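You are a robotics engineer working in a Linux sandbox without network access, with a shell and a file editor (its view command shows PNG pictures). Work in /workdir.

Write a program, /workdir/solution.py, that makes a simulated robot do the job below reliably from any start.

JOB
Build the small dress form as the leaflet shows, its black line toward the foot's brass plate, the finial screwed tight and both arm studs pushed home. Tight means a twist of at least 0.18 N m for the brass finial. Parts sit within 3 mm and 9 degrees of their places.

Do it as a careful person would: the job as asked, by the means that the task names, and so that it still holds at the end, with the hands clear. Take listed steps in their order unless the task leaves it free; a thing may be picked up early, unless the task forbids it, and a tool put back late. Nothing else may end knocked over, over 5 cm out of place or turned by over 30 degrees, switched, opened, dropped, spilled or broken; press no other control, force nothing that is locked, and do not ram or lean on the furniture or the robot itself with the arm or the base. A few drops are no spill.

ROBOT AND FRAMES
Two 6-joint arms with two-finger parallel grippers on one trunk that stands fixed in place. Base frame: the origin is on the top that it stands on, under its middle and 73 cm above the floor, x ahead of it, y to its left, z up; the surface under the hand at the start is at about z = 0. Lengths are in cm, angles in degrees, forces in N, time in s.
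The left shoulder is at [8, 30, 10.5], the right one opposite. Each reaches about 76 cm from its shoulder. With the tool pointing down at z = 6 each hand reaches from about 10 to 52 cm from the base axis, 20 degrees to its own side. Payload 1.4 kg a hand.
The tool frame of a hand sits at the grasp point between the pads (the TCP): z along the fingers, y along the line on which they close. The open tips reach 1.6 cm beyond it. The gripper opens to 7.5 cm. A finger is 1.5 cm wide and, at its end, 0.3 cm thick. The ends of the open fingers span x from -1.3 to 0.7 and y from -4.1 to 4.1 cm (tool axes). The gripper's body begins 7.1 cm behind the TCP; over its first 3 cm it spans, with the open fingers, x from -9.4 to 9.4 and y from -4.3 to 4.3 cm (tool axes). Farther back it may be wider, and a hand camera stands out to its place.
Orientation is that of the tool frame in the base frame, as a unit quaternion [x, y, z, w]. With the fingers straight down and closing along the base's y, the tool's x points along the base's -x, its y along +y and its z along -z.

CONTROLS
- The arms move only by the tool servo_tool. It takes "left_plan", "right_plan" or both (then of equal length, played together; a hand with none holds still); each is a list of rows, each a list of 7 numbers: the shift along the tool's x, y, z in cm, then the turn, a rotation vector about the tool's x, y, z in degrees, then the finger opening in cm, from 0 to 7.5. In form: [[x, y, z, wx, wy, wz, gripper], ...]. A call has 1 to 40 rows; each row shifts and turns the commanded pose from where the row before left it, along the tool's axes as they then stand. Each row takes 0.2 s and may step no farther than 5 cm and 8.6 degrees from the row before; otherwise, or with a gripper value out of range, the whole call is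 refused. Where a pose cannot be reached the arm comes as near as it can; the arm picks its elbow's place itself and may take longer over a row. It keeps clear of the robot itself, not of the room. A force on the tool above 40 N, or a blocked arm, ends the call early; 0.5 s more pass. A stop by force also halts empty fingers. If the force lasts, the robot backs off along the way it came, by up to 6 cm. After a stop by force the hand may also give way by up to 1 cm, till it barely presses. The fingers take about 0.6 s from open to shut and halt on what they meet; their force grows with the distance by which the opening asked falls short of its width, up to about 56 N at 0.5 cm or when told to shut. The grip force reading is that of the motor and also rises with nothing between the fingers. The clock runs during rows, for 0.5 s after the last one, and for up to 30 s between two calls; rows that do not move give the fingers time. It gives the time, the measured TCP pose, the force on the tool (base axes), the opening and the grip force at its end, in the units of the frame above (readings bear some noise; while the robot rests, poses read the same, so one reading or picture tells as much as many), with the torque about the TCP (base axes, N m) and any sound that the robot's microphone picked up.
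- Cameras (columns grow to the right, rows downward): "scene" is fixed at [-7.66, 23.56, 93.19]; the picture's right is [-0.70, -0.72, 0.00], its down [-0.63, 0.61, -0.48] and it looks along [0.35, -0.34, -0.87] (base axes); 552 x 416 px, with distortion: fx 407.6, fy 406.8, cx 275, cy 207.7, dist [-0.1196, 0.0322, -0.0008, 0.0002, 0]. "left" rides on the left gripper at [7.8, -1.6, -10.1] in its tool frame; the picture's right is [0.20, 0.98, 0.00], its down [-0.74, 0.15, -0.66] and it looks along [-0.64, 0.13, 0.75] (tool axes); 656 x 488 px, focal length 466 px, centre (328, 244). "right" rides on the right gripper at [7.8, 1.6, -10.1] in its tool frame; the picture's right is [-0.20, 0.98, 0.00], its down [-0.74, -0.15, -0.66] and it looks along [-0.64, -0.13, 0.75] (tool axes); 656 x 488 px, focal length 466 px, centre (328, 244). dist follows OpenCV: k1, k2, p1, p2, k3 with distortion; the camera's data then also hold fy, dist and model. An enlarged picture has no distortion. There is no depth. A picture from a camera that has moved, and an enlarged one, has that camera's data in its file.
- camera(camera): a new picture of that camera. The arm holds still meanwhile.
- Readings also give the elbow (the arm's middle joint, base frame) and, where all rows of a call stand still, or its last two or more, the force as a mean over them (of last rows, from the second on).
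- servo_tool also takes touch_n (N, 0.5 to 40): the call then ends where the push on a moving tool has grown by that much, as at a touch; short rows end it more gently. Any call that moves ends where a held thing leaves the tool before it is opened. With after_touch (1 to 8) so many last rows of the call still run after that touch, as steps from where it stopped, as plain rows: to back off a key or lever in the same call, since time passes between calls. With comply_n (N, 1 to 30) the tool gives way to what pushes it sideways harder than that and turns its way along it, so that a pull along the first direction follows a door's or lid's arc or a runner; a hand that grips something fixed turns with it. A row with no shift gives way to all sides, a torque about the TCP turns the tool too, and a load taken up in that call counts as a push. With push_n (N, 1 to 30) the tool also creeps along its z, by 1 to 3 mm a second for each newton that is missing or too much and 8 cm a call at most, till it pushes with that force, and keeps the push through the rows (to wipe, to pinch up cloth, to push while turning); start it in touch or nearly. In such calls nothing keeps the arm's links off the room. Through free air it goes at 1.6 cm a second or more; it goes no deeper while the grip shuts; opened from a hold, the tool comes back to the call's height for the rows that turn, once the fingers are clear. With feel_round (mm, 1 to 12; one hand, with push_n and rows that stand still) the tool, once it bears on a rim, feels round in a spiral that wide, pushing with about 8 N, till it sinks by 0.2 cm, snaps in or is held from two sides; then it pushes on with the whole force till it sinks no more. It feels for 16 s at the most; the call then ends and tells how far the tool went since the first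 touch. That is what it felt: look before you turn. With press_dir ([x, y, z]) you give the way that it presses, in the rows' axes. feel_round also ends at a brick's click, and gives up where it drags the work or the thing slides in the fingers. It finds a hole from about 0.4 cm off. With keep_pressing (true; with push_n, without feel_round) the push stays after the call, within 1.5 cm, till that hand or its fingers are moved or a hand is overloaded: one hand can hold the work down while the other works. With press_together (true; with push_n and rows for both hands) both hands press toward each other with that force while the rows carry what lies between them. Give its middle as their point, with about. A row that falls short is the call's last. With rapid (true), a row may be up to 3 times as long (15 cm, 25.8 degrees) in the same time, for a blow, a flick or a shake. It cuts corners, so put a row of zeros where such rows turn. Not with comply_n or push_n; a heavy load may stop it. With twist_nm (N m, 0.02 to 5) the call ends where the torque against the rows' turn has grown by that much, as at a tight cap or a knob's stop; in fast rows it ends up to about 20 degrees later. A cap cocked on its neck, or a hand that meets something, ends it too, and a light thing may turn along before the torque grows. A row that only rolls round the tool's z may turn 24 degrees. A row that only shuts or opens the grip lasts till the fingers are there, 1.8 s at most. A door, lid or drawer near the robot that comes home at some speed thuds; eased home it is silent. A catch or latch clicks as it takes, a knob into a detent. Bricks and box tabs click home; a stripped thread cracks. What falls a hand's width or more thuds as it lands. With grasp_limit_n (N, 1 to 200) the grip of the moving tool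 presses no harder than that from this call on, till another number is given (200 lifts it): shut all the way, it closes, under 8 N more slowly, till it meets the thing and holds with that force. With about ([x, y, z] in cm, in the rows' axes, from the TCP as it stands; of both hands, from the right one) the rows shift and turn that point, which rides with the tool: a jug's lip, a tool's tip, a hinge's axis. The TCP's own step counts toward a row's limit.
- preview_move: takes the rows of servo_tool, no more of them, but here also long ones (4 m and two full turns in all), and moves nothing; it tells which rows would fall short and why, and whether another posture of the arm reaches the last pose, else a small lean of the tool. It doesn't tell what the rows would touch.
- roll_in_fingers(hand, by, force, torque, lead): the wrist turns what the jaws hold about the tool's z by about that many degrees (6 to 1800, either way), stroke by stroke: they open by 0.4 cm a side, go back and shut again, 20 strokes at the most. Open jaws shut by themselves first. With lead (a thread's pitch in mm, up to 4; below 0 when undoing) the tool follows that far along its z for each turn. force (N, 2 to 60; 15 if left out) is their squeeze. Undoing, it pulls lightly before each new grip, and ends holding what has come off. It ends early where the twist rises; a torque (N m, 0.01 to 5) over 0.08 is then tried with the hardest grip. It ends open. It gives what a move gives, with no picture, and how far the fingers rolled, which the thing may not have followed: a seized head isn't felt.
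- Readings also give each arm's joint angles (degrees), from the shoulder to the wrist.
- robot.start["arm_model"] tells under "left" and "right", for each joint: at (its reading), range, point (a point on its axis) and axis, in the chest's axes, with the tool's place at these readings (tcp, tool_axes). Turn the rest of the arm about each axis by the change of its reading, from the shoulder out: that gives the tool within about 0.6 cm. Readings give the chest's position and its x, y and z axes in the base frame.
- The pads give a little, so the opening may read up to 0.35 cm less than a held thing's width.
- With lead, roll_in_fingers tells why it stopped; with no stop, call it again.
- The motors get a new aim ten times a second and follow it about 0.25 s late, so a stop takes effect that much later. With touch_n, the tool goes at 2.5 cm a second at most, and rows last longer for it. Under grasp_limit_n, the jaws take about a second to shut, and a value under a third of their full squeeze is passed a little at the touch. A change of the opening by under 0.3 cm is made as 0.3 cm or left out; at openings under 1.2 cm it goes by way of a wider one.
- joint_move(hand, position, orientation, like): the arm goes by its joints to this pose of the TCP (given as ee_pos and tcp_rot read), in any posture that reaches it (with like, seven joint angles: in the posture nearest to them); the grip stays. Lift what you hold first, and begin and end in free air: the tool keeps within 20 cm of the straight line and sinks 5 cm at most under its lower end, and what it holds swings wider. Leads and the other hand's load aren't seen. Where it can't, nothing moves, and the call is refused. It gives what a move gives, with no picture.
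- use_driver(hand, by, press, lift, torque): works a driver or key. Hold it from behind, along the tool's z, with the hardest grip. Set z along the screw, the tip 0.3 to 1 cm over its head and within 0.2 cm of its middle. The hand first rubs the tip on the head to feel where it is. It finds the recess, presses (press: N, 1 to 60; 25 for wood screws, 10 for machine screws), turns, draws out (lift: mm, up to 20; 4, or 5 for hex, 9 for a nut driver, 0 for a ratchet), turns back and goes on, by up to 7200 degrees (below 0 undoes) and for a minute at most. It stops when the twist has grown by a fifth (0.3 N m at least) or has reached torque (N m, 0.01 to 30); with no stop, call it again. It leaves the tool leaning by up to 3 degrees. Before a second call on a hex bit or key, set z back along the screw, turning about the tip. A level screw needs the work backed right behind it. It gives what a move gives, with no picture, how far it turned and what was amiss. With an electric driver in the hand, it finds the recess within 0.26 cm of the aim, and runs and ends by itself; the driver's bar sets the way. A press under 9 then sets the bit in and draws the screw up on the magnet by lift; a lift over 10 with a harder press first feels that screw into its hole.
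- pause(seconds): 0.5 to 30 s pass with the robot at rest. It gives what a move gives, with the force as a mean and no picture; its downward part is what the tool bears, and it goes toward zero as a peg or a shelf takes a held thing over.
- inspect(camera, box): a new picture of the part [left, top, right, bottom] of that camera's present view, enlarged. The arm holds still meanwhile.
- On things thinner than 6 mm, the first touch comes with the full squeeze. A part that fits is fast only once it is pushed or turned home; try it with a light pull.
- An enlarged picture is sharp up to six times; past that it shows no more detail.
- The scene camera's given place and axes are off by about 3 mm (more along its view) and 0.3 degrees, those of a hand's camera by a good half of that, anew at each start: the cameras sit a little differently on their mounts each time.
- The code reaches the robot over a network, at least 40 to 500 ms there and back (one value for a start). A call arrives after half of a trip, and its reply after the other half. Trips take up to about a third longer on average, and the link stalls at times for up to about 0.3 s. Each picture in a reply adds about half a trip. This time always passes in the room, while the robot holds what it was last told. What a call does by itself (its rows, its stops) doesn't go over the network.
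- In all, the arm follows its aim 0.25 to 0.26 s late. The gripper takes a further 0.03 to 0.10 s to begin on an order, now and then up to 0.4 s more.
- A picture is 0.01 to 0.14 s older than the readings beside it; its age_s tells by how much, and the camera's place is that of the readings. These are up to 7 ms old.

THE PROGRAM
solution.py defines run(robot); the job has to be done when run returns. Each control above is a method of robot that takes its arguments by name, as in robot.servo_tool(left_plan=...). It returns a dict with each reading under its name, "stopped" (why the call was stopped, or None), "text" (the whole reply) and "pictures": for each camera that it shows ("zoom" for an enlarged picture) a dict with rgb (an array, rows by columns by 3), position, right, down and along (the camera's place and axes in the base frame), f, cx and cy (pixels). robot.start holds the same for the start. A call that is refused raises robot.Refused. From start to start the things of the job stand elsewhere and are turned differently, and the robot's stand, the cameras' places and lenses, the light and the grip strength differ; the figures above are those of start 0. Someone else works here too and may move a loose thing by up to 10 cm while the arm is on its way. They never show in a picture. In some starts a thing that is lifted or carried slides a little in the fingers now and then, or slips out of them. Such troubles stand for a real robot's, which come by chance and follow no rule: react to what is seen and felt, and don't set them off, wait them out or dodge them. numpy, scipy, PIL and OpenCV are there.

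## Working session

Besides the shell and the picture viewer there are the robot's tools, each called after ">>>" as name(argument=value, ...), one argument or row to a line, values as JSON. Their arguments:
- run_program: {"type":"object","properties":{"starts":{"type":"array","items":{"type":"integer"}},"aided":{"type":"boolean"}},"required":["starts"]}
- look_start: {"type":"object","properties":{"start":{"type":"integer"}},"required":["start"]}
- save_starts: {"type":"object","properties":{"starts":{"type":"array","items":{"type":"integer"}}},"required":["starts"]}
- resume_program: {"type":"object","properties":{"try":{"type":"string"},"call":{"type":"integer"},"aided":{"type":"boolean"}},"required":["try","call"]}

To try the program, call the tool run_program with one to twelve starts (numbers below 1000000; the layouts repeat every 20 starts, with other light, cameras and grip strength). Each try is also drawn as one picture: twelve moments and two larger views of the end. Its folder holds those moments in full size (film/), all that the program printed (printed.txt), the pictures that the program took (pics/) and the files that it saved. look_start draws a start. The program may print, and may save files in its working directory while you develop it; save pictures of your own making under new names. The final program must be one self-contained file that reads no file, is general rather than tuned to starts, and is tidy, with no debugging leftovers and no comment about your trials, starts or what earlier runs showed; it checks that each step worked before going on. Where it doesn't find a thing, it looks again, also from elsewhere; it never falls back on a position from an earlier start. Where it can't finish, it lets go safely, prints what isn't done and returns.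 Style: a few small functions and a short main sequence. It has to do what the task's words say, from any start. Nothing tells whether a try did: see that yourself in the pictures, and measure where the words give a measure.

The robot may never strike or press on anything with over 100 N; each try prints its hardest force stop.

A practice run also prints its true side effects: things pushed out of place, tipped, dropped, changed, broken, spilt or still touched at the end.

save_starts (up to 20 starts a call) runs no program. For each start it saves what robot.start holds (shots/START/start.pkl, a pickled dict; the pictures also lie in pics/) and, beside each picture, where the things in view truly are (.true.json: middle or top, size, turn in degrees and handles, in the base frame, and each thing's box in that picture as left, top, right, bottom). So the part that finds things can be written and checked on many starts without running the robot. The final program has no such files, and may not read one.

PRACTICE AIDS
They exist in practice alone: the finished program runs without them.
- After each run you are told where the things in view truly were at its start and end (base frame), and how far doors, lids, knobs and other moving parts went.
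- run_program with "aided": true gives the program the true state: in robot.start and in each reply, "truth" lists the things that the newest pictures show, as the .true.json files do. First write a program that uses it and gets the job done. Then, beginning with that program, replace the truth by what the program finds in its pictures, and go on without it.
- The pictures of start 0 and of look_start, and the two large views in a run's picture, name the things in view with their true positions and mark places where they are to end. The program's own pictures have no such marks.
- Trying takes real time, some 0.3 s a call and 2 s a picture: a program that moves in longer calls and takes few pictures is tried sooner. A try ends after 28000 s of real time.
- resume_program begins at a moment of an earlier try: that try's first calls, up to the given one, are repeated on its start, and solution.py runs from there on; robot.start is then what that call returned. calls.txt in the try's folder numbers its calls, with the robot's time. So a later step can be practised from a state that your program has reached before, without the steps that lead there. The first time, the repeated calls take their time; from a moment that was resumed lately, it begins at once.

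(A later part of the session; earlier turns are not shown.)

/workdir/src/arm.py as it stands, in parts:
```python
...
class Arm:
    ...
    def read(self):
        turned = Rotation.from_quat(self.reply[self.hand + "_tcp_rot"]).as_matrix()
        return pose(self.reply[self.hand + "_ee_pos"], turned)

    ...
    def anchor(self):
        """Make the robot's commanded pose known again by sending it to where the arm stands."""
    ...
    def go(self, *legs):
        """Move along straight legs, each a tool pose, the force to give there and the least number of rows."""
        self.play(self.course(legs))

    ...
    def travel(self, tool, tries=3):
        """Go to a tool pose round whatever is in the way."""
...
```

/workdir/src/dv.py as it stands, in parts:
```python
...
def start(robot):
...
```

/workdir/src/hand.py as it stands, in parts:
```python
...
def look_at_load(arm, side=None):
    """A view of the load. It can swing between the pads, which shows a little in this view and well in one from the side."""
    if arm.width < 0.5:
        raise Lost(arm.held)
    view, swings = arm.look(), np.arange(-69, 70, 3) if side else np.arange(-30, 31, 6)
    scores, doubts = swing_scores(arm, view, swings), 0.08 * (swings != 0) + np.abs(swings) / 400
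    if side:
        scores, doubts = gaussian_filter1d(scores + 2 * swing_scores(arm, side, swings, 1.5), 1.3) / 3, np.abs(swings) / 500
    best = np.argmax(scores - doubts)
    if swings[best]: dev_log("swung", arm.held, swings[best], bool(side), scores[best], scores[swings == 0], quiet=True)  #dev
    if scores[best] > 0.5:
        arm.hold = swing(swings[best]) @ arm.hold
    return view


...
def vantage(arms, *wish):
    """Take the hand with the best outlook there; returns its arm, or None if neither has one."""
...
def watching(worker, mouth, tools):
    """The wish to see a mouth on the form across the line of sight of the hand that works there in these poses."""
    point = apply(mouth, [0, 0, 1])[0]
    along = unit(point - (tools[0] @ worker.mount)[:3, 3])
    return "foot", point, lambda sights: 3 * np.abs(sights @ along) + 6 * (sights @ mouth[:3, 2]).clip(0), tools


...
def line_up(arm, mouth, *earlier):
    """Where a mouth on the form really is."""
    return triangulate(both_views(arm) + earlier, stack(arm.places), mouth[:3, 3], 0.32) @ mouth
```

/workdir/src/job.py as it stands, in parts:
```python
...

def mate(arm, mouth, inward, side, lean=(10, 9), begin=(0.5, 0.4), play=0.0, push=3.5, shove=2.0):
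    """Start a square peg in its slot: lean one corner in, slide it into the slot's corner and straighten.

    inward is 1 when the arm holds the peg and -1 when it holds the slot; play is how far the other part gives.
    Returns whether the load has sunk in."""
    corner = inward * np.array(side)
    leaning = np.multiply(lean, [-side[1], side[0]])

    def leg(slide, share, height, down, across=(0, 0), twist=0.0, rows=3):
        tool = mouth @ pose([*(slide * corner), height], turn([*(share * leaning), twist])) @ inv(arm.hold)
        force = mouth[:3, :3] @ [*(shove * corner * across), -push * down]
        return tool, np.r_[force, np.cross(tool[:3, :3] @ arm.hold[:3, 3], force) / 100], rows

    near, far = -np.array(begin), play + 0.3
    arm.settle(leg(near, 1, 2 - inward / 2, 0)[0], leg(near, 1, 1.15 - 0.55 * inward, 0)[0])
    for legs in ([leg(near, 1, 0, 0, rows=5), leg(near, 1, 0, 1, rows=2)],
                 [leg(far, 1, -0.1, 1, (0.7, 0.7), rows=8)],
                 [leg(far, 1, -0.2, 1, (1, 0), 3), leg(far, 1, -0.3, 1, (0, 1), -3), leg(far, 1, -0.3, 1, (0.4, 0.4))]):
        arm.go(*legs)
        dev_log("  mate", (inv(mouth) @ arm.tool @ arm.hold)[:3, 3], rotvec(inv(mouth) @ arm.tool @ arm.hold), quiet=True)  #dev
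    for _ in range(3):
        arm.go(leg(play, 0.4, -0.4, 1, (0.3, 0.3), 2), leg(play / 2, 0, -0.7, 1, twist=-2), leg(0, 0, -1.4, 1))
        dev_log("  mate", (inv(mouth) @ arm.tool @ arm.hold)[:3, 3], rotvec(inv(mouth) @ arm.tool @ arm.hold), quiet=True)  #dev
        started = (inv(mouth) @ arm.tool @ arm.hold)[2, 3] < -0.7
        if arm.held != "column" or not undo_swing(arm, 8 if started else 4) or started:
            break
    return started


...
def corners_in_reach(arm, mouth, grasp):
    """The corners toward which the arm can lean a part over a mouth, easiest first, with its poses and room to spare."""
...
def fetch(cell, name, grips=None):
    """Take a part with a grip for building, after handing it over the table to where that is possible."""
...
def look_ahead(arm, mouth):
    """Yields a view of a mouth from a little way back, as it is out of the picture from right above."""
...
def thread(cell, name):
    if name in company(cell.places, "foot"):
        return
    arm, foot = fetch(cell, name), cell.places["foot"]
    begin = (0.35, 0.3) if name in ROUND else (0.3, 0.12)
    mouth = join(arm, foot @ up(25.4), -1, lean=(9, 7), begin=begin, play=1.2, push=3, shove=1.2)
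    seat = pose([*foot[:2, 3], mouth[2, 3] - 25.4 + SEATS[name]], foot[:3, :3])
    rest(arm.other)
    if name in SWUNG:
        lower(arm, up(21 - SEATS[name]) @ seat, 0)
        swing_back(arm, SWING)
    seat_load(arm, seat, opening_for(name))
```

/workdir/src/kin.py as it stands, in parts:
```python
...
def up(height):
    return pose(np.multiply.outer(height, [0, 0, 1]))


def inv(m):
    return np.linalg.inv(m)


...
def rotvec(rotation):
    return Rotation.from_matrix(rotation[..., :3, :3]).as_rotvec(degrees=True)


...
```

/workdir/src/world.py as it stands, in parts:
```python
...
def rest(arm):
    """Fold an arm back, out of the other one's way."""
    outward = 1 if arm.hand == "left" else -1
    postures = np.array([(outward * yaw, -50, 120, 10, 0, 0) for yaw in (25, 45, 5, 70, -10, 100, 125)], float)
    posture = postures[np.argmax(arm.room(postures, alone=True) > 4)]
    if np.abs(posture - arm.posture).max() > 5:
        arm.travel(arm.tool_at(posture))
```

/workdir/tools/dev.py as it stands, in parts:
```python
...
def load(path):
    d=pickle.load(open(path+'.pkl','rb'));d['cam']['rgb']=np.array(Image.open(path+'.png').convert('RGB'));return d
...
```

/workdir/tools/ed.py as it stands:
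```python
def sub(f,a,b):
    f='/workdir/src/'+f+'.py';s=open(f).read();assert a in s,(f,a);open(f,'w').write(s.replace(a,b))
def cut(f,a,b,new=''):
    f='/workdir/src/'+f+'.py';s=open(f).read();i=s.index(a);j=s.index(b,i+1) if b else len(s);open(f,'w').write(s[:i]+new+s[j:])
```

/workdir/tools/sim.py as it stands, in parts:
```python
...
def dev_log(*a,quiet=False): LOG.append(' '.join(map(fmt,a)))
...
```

View /workdir/v/a.png

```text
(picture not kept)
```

```bash
cd /workdir && cat src/arm.py
```

```text
# ---------------------------------------------------------------- free space

# Upright blocks that bound each thing: middle x, y, half length, half width, corner radius, bottom, top.
BLOCKS = {
    "foot": [(0, 0, 6.8, 6.8, 6.8, 0, 1.4), (0, 0, 1.7, 1.5, 0, 0, 3.4)],
    "column": [(0, 0, 0.7, 0.5, 0, 0, 25.3), (0, 0, 1.4, 1.4, 1.4, 2, 2.4)],
    "holder": [(0, 0, 5, 6, 0, 0, 0.8), (0, 3, 1.7, 1.5, 0, 0, 2.9), (0, -3.8, 2, 1, 0, 0, 5)],
    "stem": [(0, 0, 1.65, 1.65, 1.65, 0, 3.8)],
    "hem plate": [(0, 0, 4.4, 2.9, 2.7, 0, 0.8)],
    "hip": [(0, 0.2, 4.35, 2.9, 2.7, 0, 3.6)],
    "waist": [(0, 0, 4, 2.65, 2.5, 0, 3.2)],
    "rib": [(0, -0.2, 3.6, 2.5, 2.4, 0, 2)],
    "bust": [(0, -0.4, 4, 2.85, 2.5, 0, 2.6)],
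    "shoulder": [(0, 0, 4, 2.55, 2.3, 0, 2.4), (0, 0, 2.5, 1.7, 1.6, 0, 3.4)],
    "neck": [(0, 0, 1.45, 1.45, 1.45, 0, 1.7)],
    "neck plate": [(0, 0, 1.7, 1.7, 1.7, 0, 0.8)],
    "finial": [(0, 0, 1.35, 1.35, 1.35, 0, 2.7)],
    "stud 1": [(0, 0, 1.05, 1.05, 1.05, 1.6, 2.85), (0, 0, 0.35, 0.35, 0.35, 0, 1.6)],
    "stud 2": [(0, 0, 1.05, 1.05, 1.05, 1.6, 2.85), (0, 0, 0.35, 0.35, 0.35, 0, 1.6)],
}
ROBOT_BLOCKS = [(0, 0, 5.5, 5.5, 5.5, 0, 14), (-8, 0, 10, 3.5, 3.5, 0, 90),
                (6.4, 30, 6, 6, 6, 0, 14.2), (6.4, -30, 6, 6, 6, 0, 14.2),
                (5, 30, 4.7, 11, 2, 0, 6.2), (5, -30, 4.7, 11, 2, 0, 6.2)]
# Balls that fill a finger (y from its pad outward) and the gripper's body: x, y, z, radius.
FINGER_BALLS = np.array([
    (-0.1, 0.1, 1.0, 0.6), (-0.1, 0.1, 0, 0.7), (-1.2, 0.1, 0, 0.6), (-0.2, 0.2, -1.4, 0.8), (-2.1, 0.2, -1.4, 0.7),
    (-0.4, 0.6, -3, 1.0), (-3.0, 0.6, -3, 1.0), (-0.7, 1.2, -5.3, 1.4), (-3, 1.2, -5.3, 1.4), (-5.5, 1.2, -5.3, 1.4),
    (-8.2, 1.2, -6.6, 1.5), (-0.7, 1.2, -8, 1.5), (-4.4, 1.2, -8, 1.5), (-8.2, 1.2, -8.5, 1.5)])
BODY_BALLS = np.array([(x, y, -8.8, 1.8) for x in (-1, -4.4, -7.8) for y in (-2.8, 0, 2.8)] + [(-4.4, 0, -12.5, 3.4)])
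TRAVEL_ROOM = 2.0
RANDOM = np.random.default_rng(0)


def hand_balls(hand, opening):
    side = 1 if hand == "right" else -1
    finger = FINGER_BALLS + [0, opening / 2, 0, 0]
    stalk = np.linspace((-1, 0.4 * side, -12.6, 0.8), (7, 1.6 * side, -11.4, 0.8), 5)
    return np.vstack([finger, finger * [1, -1, 1, 1], BODY_BALLS, stalk, [(8.7, 1.8 * side, -11.1, 1.8)]])


def thing_balls(name):
    balls = []
    for x, y, a, b, corner, low, high in BLOCKS[name]:
        radius = min(b, (high - low) / 2)
        for z in np.linspace(low + radius, high - radius, int((high - low) / 2) + 1):
            middles = ring(z, a - radius, b - radius, 2 if corner else SQUARE)[::48 if a - radius < 0.3 else 3]
            balls += [(*middle, radius) for middle in middles + [x, y, 0]]
    return np.array(balls)


def link_balls(hand, q):
    """Middles of the balls that fill an arm's links; the first four are the upper arm's."""
    shoulder, elbow, wrist, root, _ = chain(hand, q)
    plane = rot(2, q[..., 0])
    knee = elbow + plane @ rot(1, q[..., 1:3].sum(-1)) @ [-6.0, 0, 3]
    motor = root + plane @ rot(1, q[..., 1:4].sum(-1)) @ [-5.5, 0, 0]
    upper = [shoulder + (elbow - shoulder) * t for t in (0.2, 0.45, 0.7, 1)]
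    fore = [knee + (wrist - knee) * t for t in (0, 0.25, 0.5, 0.75, 1)]
    return np.stack(upper + fore + [root, motor], -2), np.array([4, 4, 4.5, 5.5, 6, 6, 6, 6, 6, 5, 5])


def block_distance(points, block):
    x, y, a, b, corner, low, high = block
    dx, dy = np.abs(points[..., 0] - x) - a + corner, np.abs(points[..., 1] - y) - b + corner
    flat = np.hypot(np.maximum(dx, 0), np.maximum(dy, 0)) + np.minimum(np.maximum(dx, dy), 0) - corner
    dz = np.maximum(points[..., 2] - high, low - points[..., 2])
    return np.hypot(np.maximum(flat, 0), np.maximum(dz, 0)) + np.minimum(np.maximum(flat, dz), 0)


def leaflet_distance(points):
    """Distance from the leaning leaflet, from the wall behind it and from the far side of the aisle along the table."""
    x, y, z = np.moveaxis(points, -1, 0)
    board = np.maximum(block_distance(points, (0, 0, 21, 9.7, 0, 0, 26.5)), 0.495 * z - 0.869 * (y + 9.7))
    return np.min([board, 11 - 0.04 * np.abs(x) - y, y + 87], 0)


def free_space(places, points, skip=()):
    """Distance of points from the robot's fixed parts and from the things at their places."""
    room = np.min([block_distance(points, block) for block in ROBOT_BLOCKS], 0)
    for name, place in places.items():
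        if name not in skip:
            local = (points - place[:3, 3]) @ place[:3, :3]
            near = [leaflet_distance(local)] if name == "leaflet" else [block_distance(local, b) for b in BLOCKS[name]]
            room = np.minimum(room, np.min(near, 0))
    return room


# ---------------------------------------------------------------- arms

class Trouble(Exception):
    """A step did not work out."""


class OutOfReach(Trouble):
    """A move was not begun because the arm could not follow it."""


def tool_pose(position, heading, tilt, lean=0.0):
    """The tool with its fingers swung up from straight down by tilt, toward heading."""
    return pose(position, rot(2, heading) @ rot(0, lean) @ rot(1, 180 - np.asarray(tilt)))


class Arm:
    """One arm, moved in true tool poses. Its joints are springs, so a force is asked for as a bend of them."""

    GAINS = np.array([80.0, 80, 80, 10, 10, 10])
    FRICTION = np.array([0.7, 1.1, 1.5, 1.5, 1.4, 0.9])

    def __init__(self, robot, hand, places):
        self.robot, self.hand, self.places = robot, hand, places
        self.other = None
        self.reply = robot.start
        self.opening = self.width
        self.errors, self.doubt, self.leeway = np.zeros(9), 2.5, 0.0
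        self.hazards, self.barred = [], []
        self.given_mount = self.mount = None
        self.held, self.hold, self.load, self.weight = None, None, {}, 0.0
        self.bias, self.force = np.zeros(6), np.zeros(6)
        self.command = self.read
        self.posture = self.q

    @property
    def read(self):
        turned = Rotation.from_quat(self.reply[self.hand + "_tcp_rot"]).as_matrix()
        return pose(self.reply[self.hand + "_ee_pos"], turned)

    @property
    def q(self):
        return inverse(self.hand, self.read)[0]

    @property
    def tool(self):
        return self.tool_at(self.q)

    @property
    def aim(self):
        return self.tool_at(self.posture)

    @property
    def width(self):
        return self.reply[self.hand + "_grip_width"]

    def joints(self, tools):
        q, reach = inverse(self.hand, pose(-self.errors[6:]) @ tools)
        q = q - self.errors[:6]
        return q, np.minimum(reach, np.minimum(q - Q_LOW, Q_HIGH - q).min(-1))

    def tool_at(self, q, errors=None):
        """The true tool pose for joint readings; errors are the joints' zero errors and a shift of the base."""
        errors = self.errors if errors is None else errors
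        return pose(errors[6:]) @ forward(self.hand, q + errors[:6])

    def hides(self, eye, points, q=None):
        middles, radii = self.balls(self.q if q is None else q)
        return near_sight_lines(eye, points, middles, radii + 0.7).any(0)

    def screen(self):
        """A test for the sight lines that the hand and its load block as they stand now."""
        hand = Mesh([*finger_solids(self.width - 0.15), box(-4.3, 0, 5.2, 4.5, -15, -7)])
        load, local = {self.held: self.hold} if self.held else {}, inv(self.tool)

        def blocked(eye, points, skip):
            eye, points = apply(local, eye)[0], apply(local, points)
            return hand.hides(eye, points) | behind_things(load, eye, points, skip)

        return blocked

    def look(self):
        """A view through the hand's camera, with the joint readings that it was taken at."""
        view = View(self.robot.camera(camera=self.hand)["pictures"][self.hand])
        if self.mount is None:
            self.given_mount = self.mount = inv(self.read) @ view.camera
        view.q = inverse(self.hand, view.camera @ inv(self.given_mount))[0]
        view.camera = self.tool_at(view.q) @ self.mount
        screens = self.screen(), self.other.screen(), partial(behind_things, self.places)
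        view.blocked = lambda *sight: np.any([screen(*sight) for screen in screens], 0)
        return view

    def balls(self, q, opening=None):
        """Middles and radii of balls that fill the links, the hand and its load."""
        balls = hand_balls(self.hand, self.width if opening is None else opening)
        for name, at in self.load.items() if self.held else ():
            load = thing_balls(name)
            balls = np.vstack([balls, np.c_[apply(self.hold @ at, load[:, :3]), load[:, 3]]])
        links, radii = link_balls(self.hand, q)
        middles = np.concatenate([links + self.errors[6:], apply(self.tool_at(q), balls[:, :3])], -2)
        return middles, np.r_[radii, balls[:, 3]]

    def room(self, q, opening=None, skip=(), low=False, alone=False):
        """Least gap to anything for each posture; low lets the fingertips and the load reach the table."""
        points, radii = self.balls(q, opening)
        room = (free_space(self.places, points[:, 2:], skip) - radii[2:]).min(1) + self.leeway
        height = points[..., 2] - radii
        for x, y, top in self.hazards:
            room = np.minimum(room, (block_distance(points[:, 3:], (x, y, 3, 3, 0, 0, top)) - radii[3:]).min(1))
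        for posture in self.barred:
            room = np.minimum(room, np.abs(q - posture).max(1) / 4 - 1)
        if low:
            height = height + 3.0 * (apply(inv(self.tool_at(q)), points)[..., 2] > -4.5)
        own = np.linalg.norm(points[:, 11:, None] - points[:, None, :4], axis=-1) - radii[11:, None] - radii[:4]
        room = np.minimum(np.minimum(room, height.min(1)) - self.doubt, own.min((1, 2)) - 0.4)
        return room if alone else np.minimum(room, self.apart(q, self.other.q, opening) - 1.0)

    def apart(self, q, other_q, opening=None):
        """Gap to the other arm for each posture."""
        (points, radii), (others, sizes) = self.balls(q, opening), self.other.balls(other_q)
        return ((cdist(points.reshape(-1, 3), others) - sizes).min(1).reshape(points.shape[:2]) - radii).min(1)

    def fits(self, tools, room=0.5, spare=5.0, **how):
        """Which of the tool poses are in reach and clear of everything."""
        q, reach = self.joints(tools)
        good = reach > spare
        if good.any():
            good[good] = self.room(q[good], **how) > room
        return good

    def anchor(self):
        """Make the robot's commanded pose known again by sending it to where the arm stands."""
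        self.posture = np.clip(self.q, Q_LOW + 1, Q_HIGH - 1)
        self.command = forward(self.hand, self.posture)
        quaternion = Rotation.from_matrix(self.command[:3, :3]).as_quat()
        try:
            self.reply = self.robot.joint_move(hand=self.hand, position=self.command[:3, 3].tolist(),
                                               orientation=quaternion.tolist())
        except self.robot.Refused:
            self.command = self.read
        self.bias, self.force = np.zeros(6), np.zeros(6)

    def rows(self, commands):
        rows, last = [], self.command
        for command in commands:
            shift, angle = gap(last, command)
            count = int(max(shift / 4.9, angle / 8.4)) + 1
            for step in between(last, command, np.arange(1, count + 1) / count):
                row = inv(last) @ step
                rows.append(([*row[:3, 3].tolist(), *rotvec(row).tolist(), float(self.opening)], step))
                last = step
        return rows

    def play(self, commands, **options):
        rows = self.rows(commands)
        for first in range(0, len(rows), 40):
            plan, ends = zip(*rows[first:first + 40])
            plan = {self.hand + "_plan": list(plan)}
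            preview = self.robot.preview_move(**plan)["text"]
            if "short" in preview:
                dev_log("PREVIEW", preview[:130], quiet=True)  #dev
                if "body" in preview:
                    row = int(re.search(r"row (\d+)", preview)[1])
                    self.barred.append(inverse(self.hand, ends[row - 1])[0])
                self.anchor()
                raise OutOfReach(f"the {self.hand} arm cannot go that way")
            self.reply = self.other.reply = self.robot.servo_tool(**plan, **options)
            self.command = pose(ends[-1][:3, 3], turn(rotvec(ends[-1])))
            dev_reply(self)  #dev
            stopped, short = self.reply["stopped"], "short" in self.reply["text"]
            if stopped or short:
                self.anchor()
            if stopped or short and len(rows) > 1:
                raise Trouble(f"{self.hand} arm: {stopped or 'a move fell short'}")

    def bent(self, q, force):
        """The command that holds the arm at q while the tool bears its load and gives this force."""
        torque = jacobian(self.hand, q).T @ (force + [0, 0, self.weight, 0, 0, 0])
        return forward(self.hand, np.clip(q + self.bias + np.degrees(torque / self.GAINS), Q_LOW + 1, Q_HIGH - 1))

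    def course(self, legs):
        commands = []
        for tool, force, count in legs:
            force = np.r_[force, np.zeros(6)][:6]
            shift, angle = gap(self.aim, tool)
            shares = np.linspace(0, 1, max(count, int(shift / 2.5) + 1, int(angle / 6) + 1) + 1)[1:]
            q, reach = self.joints(between(self.aim, tool, shares))
            if reach.min() < -3:
                raise OutOfReach(f"the {self.hand} arm cannot reach along that line")
            commands += [self.bent(a, self.force + (force - self.force) * s) for a, s in zip(q, shares)]
            self.posture, self.force = q[-1], force
        return commands

    def go(self, *legs):
        """Move along straight legs, each a tool pose, the force to give there and the least number of rows."""
        self.play(self.course(legs))

    def settle(self, before, tool, within=0.12, tries=4):
        """Come in to a pose until the readings agree. Each joint comes from one side, so that its friction repeats."""
        self.go((before, 0, 3))
        q = self.joints(tool)[0]
        away = self.posture - q + np.sign(self.posture - q) * self.FRICTION
        self.posture = q
        for attempt in range(tries):
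            if attempt:
                self.trim()
            self.play([self.bent(q + share * away, self.force) for share in (0.7, 1, 1, 0.7, 0.45, 0.25, 0.1, 0)])
            shift, angle = gap(tool, self.tool)
            dev_log("   settle", shift, angle, quiet=True)  #dev
            if shift < within and angle < 7 * within:
                return

    def trim(self):
        """Add to later commands what the joints have lagged behind this one."""
        self.bias = np.clip(self.bias + self.posture - self.q, -5, 5)

    def jaws(self, opening, force=200.0):
        if 0 < opening == self.opening:
            return
        self.opening = min(opening, 7.5)
        self.play([self.command], grasp_limit_n=force)

    def passable(self, a, b, ends, upright):
        q = np.linspace(a, b, int(np.abs(a - b).max() / 2.5) + 2)
        if self.held and (self.tool_at(q) @ self.hold @ np.r_[upright[0], 0])[:, 2].min() < upright[1]:
            return False
        need = np.min([room - 0.2 + 0.06 * np.abs(q - end).max(1) for end, room in ends], 0)
        need = np.minimum(need, TRAVEL_ROOM)
        return all((self.room(q[k::4]) > need[k::4]).all() for k in (1, 3, 2, 0) if k < len(q))

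    def route(self, goal, direct):
        """Postures that lead clear of everything from here to the goal, by two random trees."""
        start = self.posture
        ends = list(zip((start, goal), self.room(np.array([start, goal]))))
        if ends[1][1] < -1.1 - self.doubt:
            dev_log("goal blocked", self.hand, ends[1][1], goal)  #dev
            raise OutOfReach(f"something is in the {self.hand} arm's way")
        upright = None
        if self.held:
            up = (self.aim @ self.hold)[2, :3]
            last = (self.tool_at(goal) @ self.hold)[2, :3] @ up
            upright = up, min(last - 0.02, 0.98 if self.held in ("foot", "holder") else 0.8)
        if direct and self.passable(start, goal, ends, upright):
            return [start, goal]
        trees = [[start]], [[goal]]
        for attempt in range(60):
            q = start + (goal - start) * RANDOM.uniform(-0.2, 1.2, (30, 1)).clip(0, 1)
            jolt = RANDOM.normal(size=(30, 6)) * [15, 20, 20, 10, 5, 8] * min(0.6 + attempt / 12, 2.5)
            jolt[:, 3] -= jolt[:, 1] + jolt[:, 2]
            q = np.clip(q + jolt, Q_LOW + [4, 4, 36, 4, 12, 4], Q_HIGH - [4, 4, 4, 4, 12, 4])
            q = q[(self.room(q) > TRAVEL_ROOM) & (np.abs(self.joints(self.tool_at(q))[0] - q).max(1) < 1)]
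            for node in q[:8]:
                paths = []
                for tree in trees:
                    near = [tree[0]] + sorted(tree[1:], key=lambda path: np.linalg.norm(path[-1] - node))[:2]
                    path = next((p for p in near if self.passable(p[-1], node, ends, upright)), None)
                    if path:
                        tree.append(path + [node])
                        paths.append(path)
                if len(paths) == 2:
                    return paths[0] + [node] + paths[1][::-1]
        raise OutOfReach(f"no free way for the {self.hand} arm")

    def travel(self, tool, tries=3):
        """Go to a tool pose round whatever is in the way."""
        goal, reach = self.joints(tool)
        if reach < -1:
            raise OutOfReach(f"the {self.hand} arm does not reach there")
        way = self.route(goal, tries == 3)
        self.bias, self.force = np.zeros(6), np.zeros(6)
        commands = []
        for a, b in zip(way, way[1:]):
            poses = forward(self.hand, np.linspace(a, b, 11))
            shift, angle = gap(poses[:-1], poses[1:])
            count = int(10 * max(shift.max() / 4.2, angle.max() / 7.5) * (1.4 if self.held else 1)) + 3
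            pace = np.minimum(np.minimum(np.arange(1, count + 1), np.arange(count, 0, -1)), 3)
            commands += [self.bent(a + (b - a) * s, self.force) for s in np.cumsum(pace) / pace.sum()]
        self.posture = way[-1]
        try:
            self.play(commands + commands[-1:])
        except OutOfReach:
            dev_log("way", np.array(way), quiet=True)  #dev
            if tries == 1:
                raise
            self.travel(tool, tries - 1)
```

```bash
cd /workdir && python3 - <<'E'
import cv2,numpy as np
ims=[]
for n in ('250','271','275','290','309','333'):
    a=cv2.imread(f'runs/055_start191/pics/{n}_left.png')[::-1,::-1][240:440,200:500]
    ims.append(cv2.resize(a,None,fx=2,fy=2,interpolation=cv2.INTER_CUBIC))
cv2.imwrite('v/a.png',np.vstack([np.hstack(ims[:3]),np.hstack(ims[3:])]))
E
```

```text
(no output)
```

View /workdir/v/a.png

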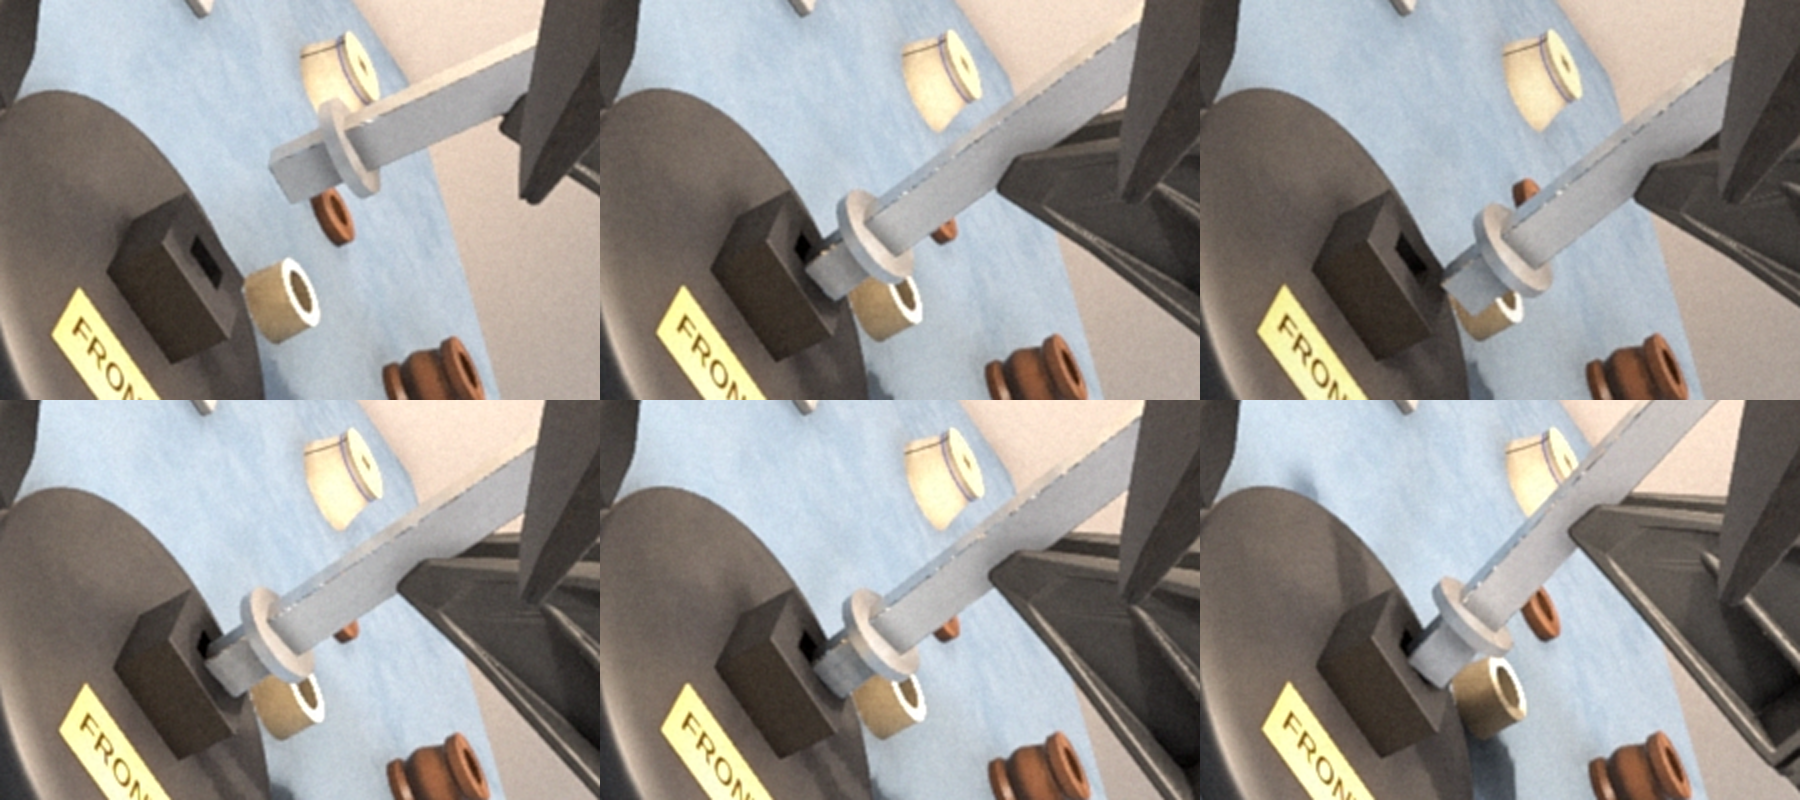

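```bash
cd /workdir && python3 - <<'E'
import glob,re,pickle,numpy as np
for d in sorted(glob.glob('runs/05[134]_start*')):
    L=open(d+'/log.txt').read().split('\n')
    out=[];on=False
    for l in L:
        if l.startswith('join') and 'column' in l and not l.startswith('joined'): on=True; out.append(l.split()[1][0])
        if on and l.startswith('  mate'):
            v=[float(x) for x in re.findall(r'-?\d+\.?\d*',l)]
            out.append(v)
        if on and l.startswith('swung'): out.append('SW'+l.split()[2])
        if on and (l.startswith('joined') or l.startswith('TROUBLE')): out.append(l[:7]); break
    s=''
    k=0
    for o in out[:14]:
        if isinstance(o,str): s+=' '+o
        else:
            s+=(' |'+('+' if o[3]>0 else '-')+('+' if o[4]>0 else '-') if k%4==0 else '')+ (' (%.1f %.1f %.2f)'%tuple(o[:3]) if k<4 or k%4==3 else ''); k+=1
    try:
        ck=pickle.load(open(d+'/ck_took_column.pkl','rb'))
    except Exception as e: ck=None
    h=''
    print(d[5:].replace('start',''),s)
E
sed -n 1,97p src/dv.py
```

```text
051_54  l |++ (-0.6 0.3 0.00) (0.0 -0.1 -0.36) (0.1 -0.1 -0.42) (0.0 -0.1 -1.80) joined 
051_58  l |++ (-0.5 0.4 0.03) (0.1 -0.2 -0.23) (0.2 -0.2 -0.40) (0.1 -0.1 -1.66) joined 
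051_63  l |+- (0.6 0.3 0.05) (-0.0 -0.2 -0.35) (-0.1 -0.0 -0.38) (-0.2 -0.1 -1.78) SW6 joined 
051_71  l |-+ (-0.6 -0.6 0.01) (-0.2 0.1 -0.51) (-0.1 -0.1 -0.48) (-0.1 -0.1 -1.88) SW6 joined 
051_75  l |++ (-0.6 0.2 -0.08) (-0.2 -0.3 -0.15) (0.1 -0.2 -0.50) (-0.0 -0.1 -1.90) joined 
051_76  r |++ (-0.5 0.4 -0.03) (0.3 -0.2 -0.13) (0.4 -0.2 -0.51) (0.4 -0.3 -1.45) joined 
051_77  r |-- (0.4 -0.4 0.01) (0.1 0.1 -0.42) (-0.0 0.1 -0.42) (-0.1 0.0 -1.24) joined 
051_81  r |++ (-0.6 0.4 -0.08) (-0.0 -0.0 -0.14) (-0.1 -0.2 -0.53) (-0.1 -0.2 -1.80) SW6 joined 
051_84  r |+- (0.1 0.5 -0.40) (-0.1 -0.0 -0.55) (-0.1 -0.3 -0.70) (-0.0 -0.5 -0.85) SW6 joined 
051_85  l |-- (0.5 -0.3 0.04) (-0.1 0.1 -0.30) (-0.1 0.1 -0.38) (-0.0 0.1 -1.79) joined 
051_88 
051_90  r |-+ (-0.6 -0.3 -0.17) (0.3 0.1 -0.27) (0.4 0.1 -0.62) (0.2 0.0 -1.91) joined 
053_160  r |-+ (-0.7 -0.4 -0.13) (-0.3 -0.0 -0.19) (-0.3 -0.0 -0.19) (-0.4 -0.0 -0.12) |++ (0.0 0.1 -1.75) joined 
053_162  r |-+ (-0.4 -0.4 -0.20) (0.0 0.0 -0.40) (-0.0 0.3 -0.57) (-0.0 0.3 -0.95) SW6 joined 
053_163  l |+- (0.6 0.4 0.00) (-0.0 -0.2 -0.47) (-0.1 -0.1 -0.49) (-0.2 -0.0 -1.27) joined 
053_166  r |-- (0.6 -0.5 -0.12) (0.0 0.1 -0.51) (0.0 0.1 -0.51) (-0.0 0.1 -1.82) SW6 joined 
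053_167  l |+- (0.6 0.3 -0.03) (-0.0 -0.1 -0.41) (-0.1 0.0 -0.40) (-0.1 -0.1 -1.86) SW6 joined 
053_168  r |-+ (-0.5 -0.5 -0.10) (0.0 0.1 -0.37) (-0.0 0.1 -0.50) (-0.0 -0.1 -1.95) joined 
053_169  r |+- (0.6 0.5 0.03) (0.3 0.1 -0.07) (0.3 0.1 -0.03) (0.4 0.1 0.07) |++ (-0.0 -0.2 -1.39) joined 
053_170  r |-+ (-0.6 -0.3 0.20) (-0.3 -0.2 0.19) (-0.3 -0.2 0.11) (-0.3 -0.3 0.03) |-- (-0.1 0.1 -1.78) joined 
053_172  r |++ (-0.5 0.4 -0.07) (-0.2 -0.1 -0.16) (-0.2 -0.1 -0.53) (-0.2 -0.1 -1.88) SW6 joined 
053_173  l |-+ (-0.6 -0.4 -0.00) (-0.1 -0.0 -0.04) (0.1 -0.1 -0.38) (0.1 0.0 -1.88) joined 
053_174  r |-- (0.4 -0.5 -0.02) (-0.1 0.0 -0.39) (0.1 0.1 -0.37) (-0.0 0.1 -1.68) SW6 joined 
053_179  l |+- (0.5 0.4 0.01) (-0.1 -0.0 -0.15) (-0.3 0.1 -0.41) (-0.4 0.2 -0.84) SW6 joined 
054_181  r |++ (-0.4 0.4 0.01) (-0.0 -0.1 -0.39) (0.0 -0.1 -0.40) (0.0 -0.1 -1.72) SW6 joined 
054_184  r |-- (0.5 -0.5 -0.11) (0.1 0.0 -0.46) (0.1 0.0 -0.45) (0.1 0.1 -1.77) joined 
054_185  l TROUBLE
054_186  l |-+ (-0.5 -0.4 -0.02) (-0.0 0.2 -0.40) (0.0 -0.1 -0.40) (0.1 0.0 -1.74) SW6 joined 
054_187  r |-- (0.6 -0.5 -0.03) (0.2 0.2 -0.46) (0.2 0.1 -0.47) (0.1 0.1 -1.77) SW6 joined 
054_190  r |-+ (-0.6 -0.4 -0.11) (-0.3 -0.2 -0.09) (-0.3 -0.2 -0.12) (-0.3 -0.2 -0.20) |-- (0.2 -0.1 0.01) |+- (-0.0 -0.1 -1.91) joined 
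054_191  r |-- (0.8 -0.5 -0.12) (-0.2 -0.2 -0.21) (-0.4 -0.2 -0.24) (-0.7 -0.5 -0.39) SW12 |+- (-0.5 -0.0 -0.48) SW12 TROUBLE
054_192  r |-- (0.5 -0.5 -0.06) (-0.1 0.1 -0.44) (-0.0 0.1 -0.47) (-0.0 0.2 -1.64) joined 
054_195  l |++ (-0.5 0.4 0.01) (0.1 -0.2 -0.30) (0.1 -0.1 -0.45) (0.0 -0.1 -1.97) joined 
054_196  r |++ (-0.5 0.3 -0.03) (0.1 -0.0 -0.10) (0.4 -0.1 -0.21) (0.8 -0.1 -0.16) SW12 |-+ (0.1 -0.2 -1.43) joined 
054_197  r |-- (0.6 -0.5 -0.01) (0.1 0.1 -0.43) (0.1 0.1 -0.41) (0.0 0.1 -1.44) joined 
054_198  l |-+ (-0.6 -0.4 0.01) (-0.1 0.2 -0.41) (-0.1 0.0 -0.41) (-0.0 0.1 -1.88) SW6 joined 
import pickle,time
from PIL import Image
np.set_printoptions(precision=2,suppress=True,linewidth=200)
NAMES={'black foot':'foot','turned stem':'stem','brass finial':'finial','dress form leaflet':'leaflet','parts holder':'holder'}
def tname(t): return NAMES.get(t['name'],t['name'].replace(' section',''))
def tpose(t):
    n=tname(t);return pose(t['centre'],rot(2,t['yaw']))@pose([0,.2 if n=='bust' else 0,-t['size'][2]/2])
def truths(r): return {tname(t):tpose(t) for t in r.get('truth',[]) if 'stud' not in t['name']}
def tr(r,n): return [(t['centre'],t['yaw'],t['tilt']) for t in r.get('truth',[]) if tname(t)==n]
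def extra(r): return [l for l in r['text'].split('\n') if not l.startswith(('left_','right_','chest','t:','left joints','right joints','stops so far'))]
def dev_reply(a):
    e=extra(a.reply)
    if e: dev_log('   !',a.hand,a.reply.get('t'),str(e)[:150],quiet='short' in str(e))
def proj(c,P):
    d=np.asarray(P,float)-c['position'];z=d@c['along'];x=d@c['right']/z;y=d@c['down']/z
    if 'dist' in c:
        k=c['dist'];r2=x*x+y*y;g=1+k[0]*r2+k[1]*r2*r2;x,y=x*g,y*g
    return np.stack([c['cx']+c['f']*x,c['cy']+c.get('fy',c['f'])*y],-1),z
def snap(robot,name,cam,box=None,**extra):
    r=robot.camera(camera=cam) if box is None else robot.inspect(camera=cam,box=[int(b) for b in box])
    p=r['pictures'][cam if box is None else 'zoom']
    Image.fromarray(p['rgb']).save(name+'.png')
    pickle.dump(dict(cam={k:v for k,v in p.items() if k!='rgb'},r={k:v for k,v in r.items() if k!='pictures'},**extra),open(name+'.pkl','wb'))
    return r
def mount0(h):
    s=1 if h=='right' else -1
    M=np.array([[-.2*s,.98,0],[-.74,-.15*s,-.66],[-.64,-.13*s,.755]]).T
    return pose([7.8,1.6*s,-10.1],Rotation.from_matrix(M).as_matrix())
def draw(view,items,im=None,skip=None):
    im=view.rgb.copy() if im is None else im
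    for mesh,P,col,*sk in items:
        pts=visible_outline(view,mesh,P,sk)[0]
        for u in view.project(pts): cv2.circle(im,tuple((u*16).round().astype(int)),14,col,-1,cv2.LINE_AA,4)
    return im
def label(im,s): cv2.putText(im,s,(4,22),0,0.7,(0,0,0),4);cv2.putText(im,s,(4,22),0,0.7,(255,255,0),2);return im
def dev_view(a,v): pass
def save_view(name,v,**extra):
    Image.fromarray(v.rgb).save(name+'.png',compress_level=1);pickle.dump(dict({k:x for k,x in v.__dict__.items() if k not in('rgb','blocked')},**extra),open(name+'.pkl','wb'))
def load_view(name):
    v=View.__new__(View);v.__dict__.update(pickle.load(open(name+'.pkl','rb')));v.rgb=np.array(Image.open(name+'.png').convert('RGB'));v.blocked=None;return v
OPT=[]
def dev_options(o): OPT.append(sorted(o,key=lambda x:-x[1].score))
def fmt(a): return f'{a:.2f}' if isinstance(a,(float,np.floating)) else str(a)
def dev_log(*a,quiet=False):
    s=' '.join(map(fmt,a));open('log.txt','a').write(s+'\n')
    if not quiet and str(a[0]) not in('sight',' cost','mount'): print(s)
PV=["every row is in reach"]
def dev_preview(a,r):
    k=''.join(c for c in r['text'] if not c.isdigit())
    if k not in PV: PV.append(k);print('PREVIEW',{k:v for k,v in r.items() if k not in('truth',)})
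NF=[0]
def dev_fit(view,name,f,mesh=None,skip=None):
    NF[0]+=1;im=view.rgb.copy();pts=visible_outline(view,mesh or MESHES[name],f.pose,skip or (name,))[0]
    for u in view.project(pts): cv2.circle(im,tuple((u*16).round().astype(int)),12,(255,0,255),-1,cv2.LINE_AA,4)
    Image.fromarray(label(im[::-1,::-1].copy(),f'{NF[0]} {name} {f.score:.2f}')).save(f'f{NF[0]:03}.jpg',quality=88)
TRUE={};RAW={};CALLS=[0];STATE=None
class Spy:
    def __init__(s,robot): s.r=robot;s.start=robot.start;s.Refused=robot.Refused;s.note(robot.start)
    def note(s,r):
        TRUE.update(truths(r));RAW.update({tname(t):t for t in r.get('truth',[])})
    def __getattr__(s,k):
        def g(**kw):
            CALLS[0]+=1;r=getattr(s.r,k)(**kw);s.note(r);return r
        return g
KEEP=('errors','mount','given_mount','held','hold','load','weight','bias','force','command','posture','opening','barred','doubt')
def checkpoint(c,tag):
    st=dict(calls=CALLS[0],cell={k:v for k,v in c.__dict__.items() if k not in('robot','left','right','arms','scene')},arms=[{k:getattr(a,k) for k in KEEP} for a in c.arms],reply={k:v for k,v in c.left.reply.items() if k!='pictures'})
    pickle.dump(st,open(f'ck_{tag.replace(" ","_")}.pkl','wb'));dev_log('CK',tag,CALLS[0],c.left.reply['t'],quiet=True)
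def start(robot):
    r=Spy(robot)
    if STATE is None: return Cell(r)
    import base64;S=[pickle.loads(base64.b64decode(x)) for x in STATE.split()];S=[x for x in S if np.abs(np.r_[x['reply']['left_ee_pos'],x['reply']['right_ee_pos']]-np.r_[robot.start['left_ee_pos'],robot.start['right_ee_pos']]).max()<.5]
    if not S:
        assert robot.start['t']<1;return Cell(r)
    st=S[0];CALLS[0]=st['calls'];r.start=st['reply'];c=Cell(r)
    c.places.update(st['cell'].pop('places'));c.__dict__.update(st['cell'])
    for a,d in zip(c.arms,st['arms']): a.doubt=0;a.__dict__.update(d)
    return c
def truly(c,*names,cams=('scene','right','left')):
    o={}
    for cam in cams:
        for t in c.robot.camera(camera=cam).get('truth',[]):
            if tname(t) in names: o.setdefault(tname(t),(t['centre'],t['yaw'],t['tilt']))
        if len(o)==len(names): break
    return o
def true_studs(c):
    if not RAW: return
    T=[t for cam in ('right','left') for t in c.robot.camera(camera=cam).get('truth',[])];S=[t for t in T if tname(t)=='shoulder']
    if S: return sorted({(*((np.array(t['centre'])-S[0]['centre'])@rot(2,S[0]['yaw'])).round(2).tolist(),t['tilt']) for t in T if 'stud' in t['name'] and t['centre'][2]>10}),S[0]['centre'],S[0]['tilt']
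NT=[0]
def dev_trouble(c,t):
    import traceback
    NT[0]+=1;dev_log('TROUBLE',NT[0],CALLS[0],c.left.reply['t'],t,'<',' '.join(f.name for f in traceback.extract_tb(t.__traceback__)[1:]))
    for cam in('scene','left','right'): snap(c.robot,f't{NT[0]}{cam}',cam)
    if NT[0]>=MAXT: raise SystemExit
MAXT=14
def dev_end(c): pass
```

```bash
cd /workdir && cat src/x24.py; cat tools/b.sh; python3 - <<'E'
exec(open('tools/ed.py').read())
sub('hand','    if scores[best] > 0.5:','    if scores[best] > (0.4 if side else 0.5):')
sub('job','play=0.0, push=3.5, shove=2.0):','play=0.0, push=3.5, shove=2.0, ease=0.3):')
sub('job','''    for legs in ([leg(near, 1, 0, 0, rows=5), leg(near, 1, 0, 1, rows=2)],
                 [leg(far, 1, -0.1, 1, (0.7, 0.7), rows=8)],''','''    for legs in ([leg(near, 1, 0, 0, rows=5), leg(near, 1, 0, 1, rows=2), leg(near, 1, 0, ease, rows=1)],
                 [leg(far, 1, -0.1, ease, (0.7, 0.7), rows=8)],''')
sub('job','push=3, shove=1.2)','push=3, shove=1.2, ease=1)')
E
cat > src/x25.py <<'E'
def run(robot):
    cell=start(robot)
    arm, mouth = fetch(cell, "column"), cell.places["foot"] @ up(3.38)
    earlier=list(look_ahead(arm, mouth))
    hover=mouth@up(1.5)
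    rest(arm.other)
    arm.travel(up(1.5) @ hover @ inv(arm.hold))
    vantage([arm.other], *watching(arm, mouth, corners_in_reach(arm, mouth, inv(arm.hold))[1]))
    for k,(ease,shove) in enumerate([(.3,2),(.3,2),(0,2),(0,2),(.3,1.2),(.3,1.2),(0,1.2),(0,1.2),(.6,2),(1,2)]):
        try:
            arm.go((hover @ inv(arm.hold), 0, 5))
            found = line_up(arm, mouth, *earlier)
            sides=corners_in_reach(arm, mouth, inv(arm.hold))[0].tolist()
            side=sides[k%2%len(sides)]
            dev_log('VAR',ease,shove,side,rotvec(inv(arm.hold))[1],quiet=True)
            ok=mate(arm, found, 1, side, ease=ease, shove=shove)
            dev_log('RES',ease,shove,side,ok)
        except Trouble as e:
            dev_log('T',e); arm.anchor()
E
tools/b.sh x25 runs/054_start191/ck_took_column.pkl runs/054_start190/ck_took_column.pkl runs/054_start196/ck_took_column.pkl runs/053_start170/ck_took_column.pkl
```

```text
def run(robot):
    c=start(robot)
    def truth():
        o=truly(c,'foot','finial');return (np.array(o['finial'][0])-o['foot'][0])[:2] if len(o)==2 else None
    if len(c.done)>=16:
        for k in range(3): print('sides',lean_from_sides(c),'above',lean_from_above(c),truth())
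        globals()['lean_from_above']=lambda c:None
        persist(c,straighten);print('end',truth());withdraw(c);return
    persist(c,set_column);print('column set',truly(c,'foot','column'));withdraw(c)
#!/bin/bash
# usage: b.sh xN [checkpoint.pkl ...]
cd /workdir; f=""; for m in kin shapes see arm world find calib survey hand plan job stud main; do [ -f src/$m.py ] && f="$f src/$m.py"; done
cat $f src/dv.py src/$1.py > solution.py; shift
if [ -n "$1" ]; then echo "STATE='$(for c in "$@"; do base64 -w0 $c; echo -n ' '; done)'" >> solution.py
for c in "$@"; do python3 -c "import pickle;print('$c call',pickle.load(open('$c','rb'))['calls'])"; done; fi
python3 -c "import ast;ast.parse(open('solution.py').read())"
runs/054_start191/ck_took_column.pkl call 206
runs/054_start190/ck_took_column.pkl call 288
runs/054_start196/ck_took_column.pkl call 222
runs/053_start170/ck_took_column.pkl call 314
```

>>> resume_program(
  try="054_start191",
  call=206,
)

```text
start 191: the program ran to its end; ended at 684 s after 262 calls; force stops 0; side effects: fm column is still touched; picture: runs/056_start191/film.png
truly, at the start (base frame, cm): black foot middle [36.5, 17.0, 1.7], turned -89.0 degrees; column middle [47.1, -5.1, 13.5], turned -98.0 degrees; turned stem middle [26.7, -25.4, 1.9], turned -101.0 degrees; hem plate middle [22.4, 17.3, 0.4], turned 108.0 degrees; hip section middle [49.2, 52.7, 1.8], turned -162.0 degrees; waist section middle [48.0, -21.8, 1.6], turned 171.0 degrees; rib section middle [19.9, 35.6, 1.0], turned 61.0 degrees; bust section middle [33.9, 40.2, 1.3], turned -23.0 degrees; shoulder section middle [46.1, 41.7, 1.7], turned 97.0 degrees; neck section middle [23.5, -13.2, 0.9], turned 89.0 degrees; neck plate middle [25.9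, -3.4, 0.4], turned -57.0 degrees; arm stud middle [40.6, -2.2, 4.0], turned 82.0 degrees; arm stud middle [40.1, -5.9, 4.0], turned 82.0 degrees; brass finial middle [23.7, 6.9, 1.4], turned -129.0 degrees; dress form leaflet middle [62.6, 19.4, 13.3], turned -90.0 degrees; parts holder middle [44.1, -4.6, 2.5], turned -98.0 degrees
truly, at the end (base frame, cm): black foot middle [17.3, -4.4, 1.7], turned -108.0 degrees; column middle [16.1, -0.6, 18.9], turned -105.0 degrees; turned stem middle [26.7, -25.4, 1.9], turned -101.0 degrees; hem plate middle [22.4, 17.3, 0.4], turned 108.0 degrees; hip section middle [49.2, 52.7, 1.8], turned -162.0 degrees; waist section middle [48.0, -21.8, 1.6], turned 171.0 degrees; rib section middle [19.9, 35.6, 1.0], turned 61.0 degrees; bust section middle [33.9, 40.2, 1.3], turned -23.0 degrees; shoulder section middle [46.1, 41.7, 1.7], turned 97.0 degrees; neck section middle [23.5, -13.2, 0.9], turned 89.0 degrees; neck plate middle [34.4, -19.9, 0.4], turned 79.0 degrees; arm stud middle [41.3, -1.6, 4.0], turned 137.0 degrees; arm stud middle [40.7, -5.3, 4.0], turned 13.0 degrees; brass finial middle [23.7, 6.9, 1.4], turned -129.0 degrees; parts holder middle [44.8, -4.1, 2.5], turned -100.0 degrees
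RES 0.30 2 [-1, 1] True
RES 0.30 2 [-1, -1] False
RES 0 2 [-1, 1] False
RES 0 2 [-1, -1] False
RES 0.30 1.20 [-1, 1] False
RES 0.30 1.20 [-1, -1] True
T the right arm cannot reach along that line
T the right arm cannot reach along that line
T the right arm cannot reach along that line
T the right arm cannot reach along that line
```

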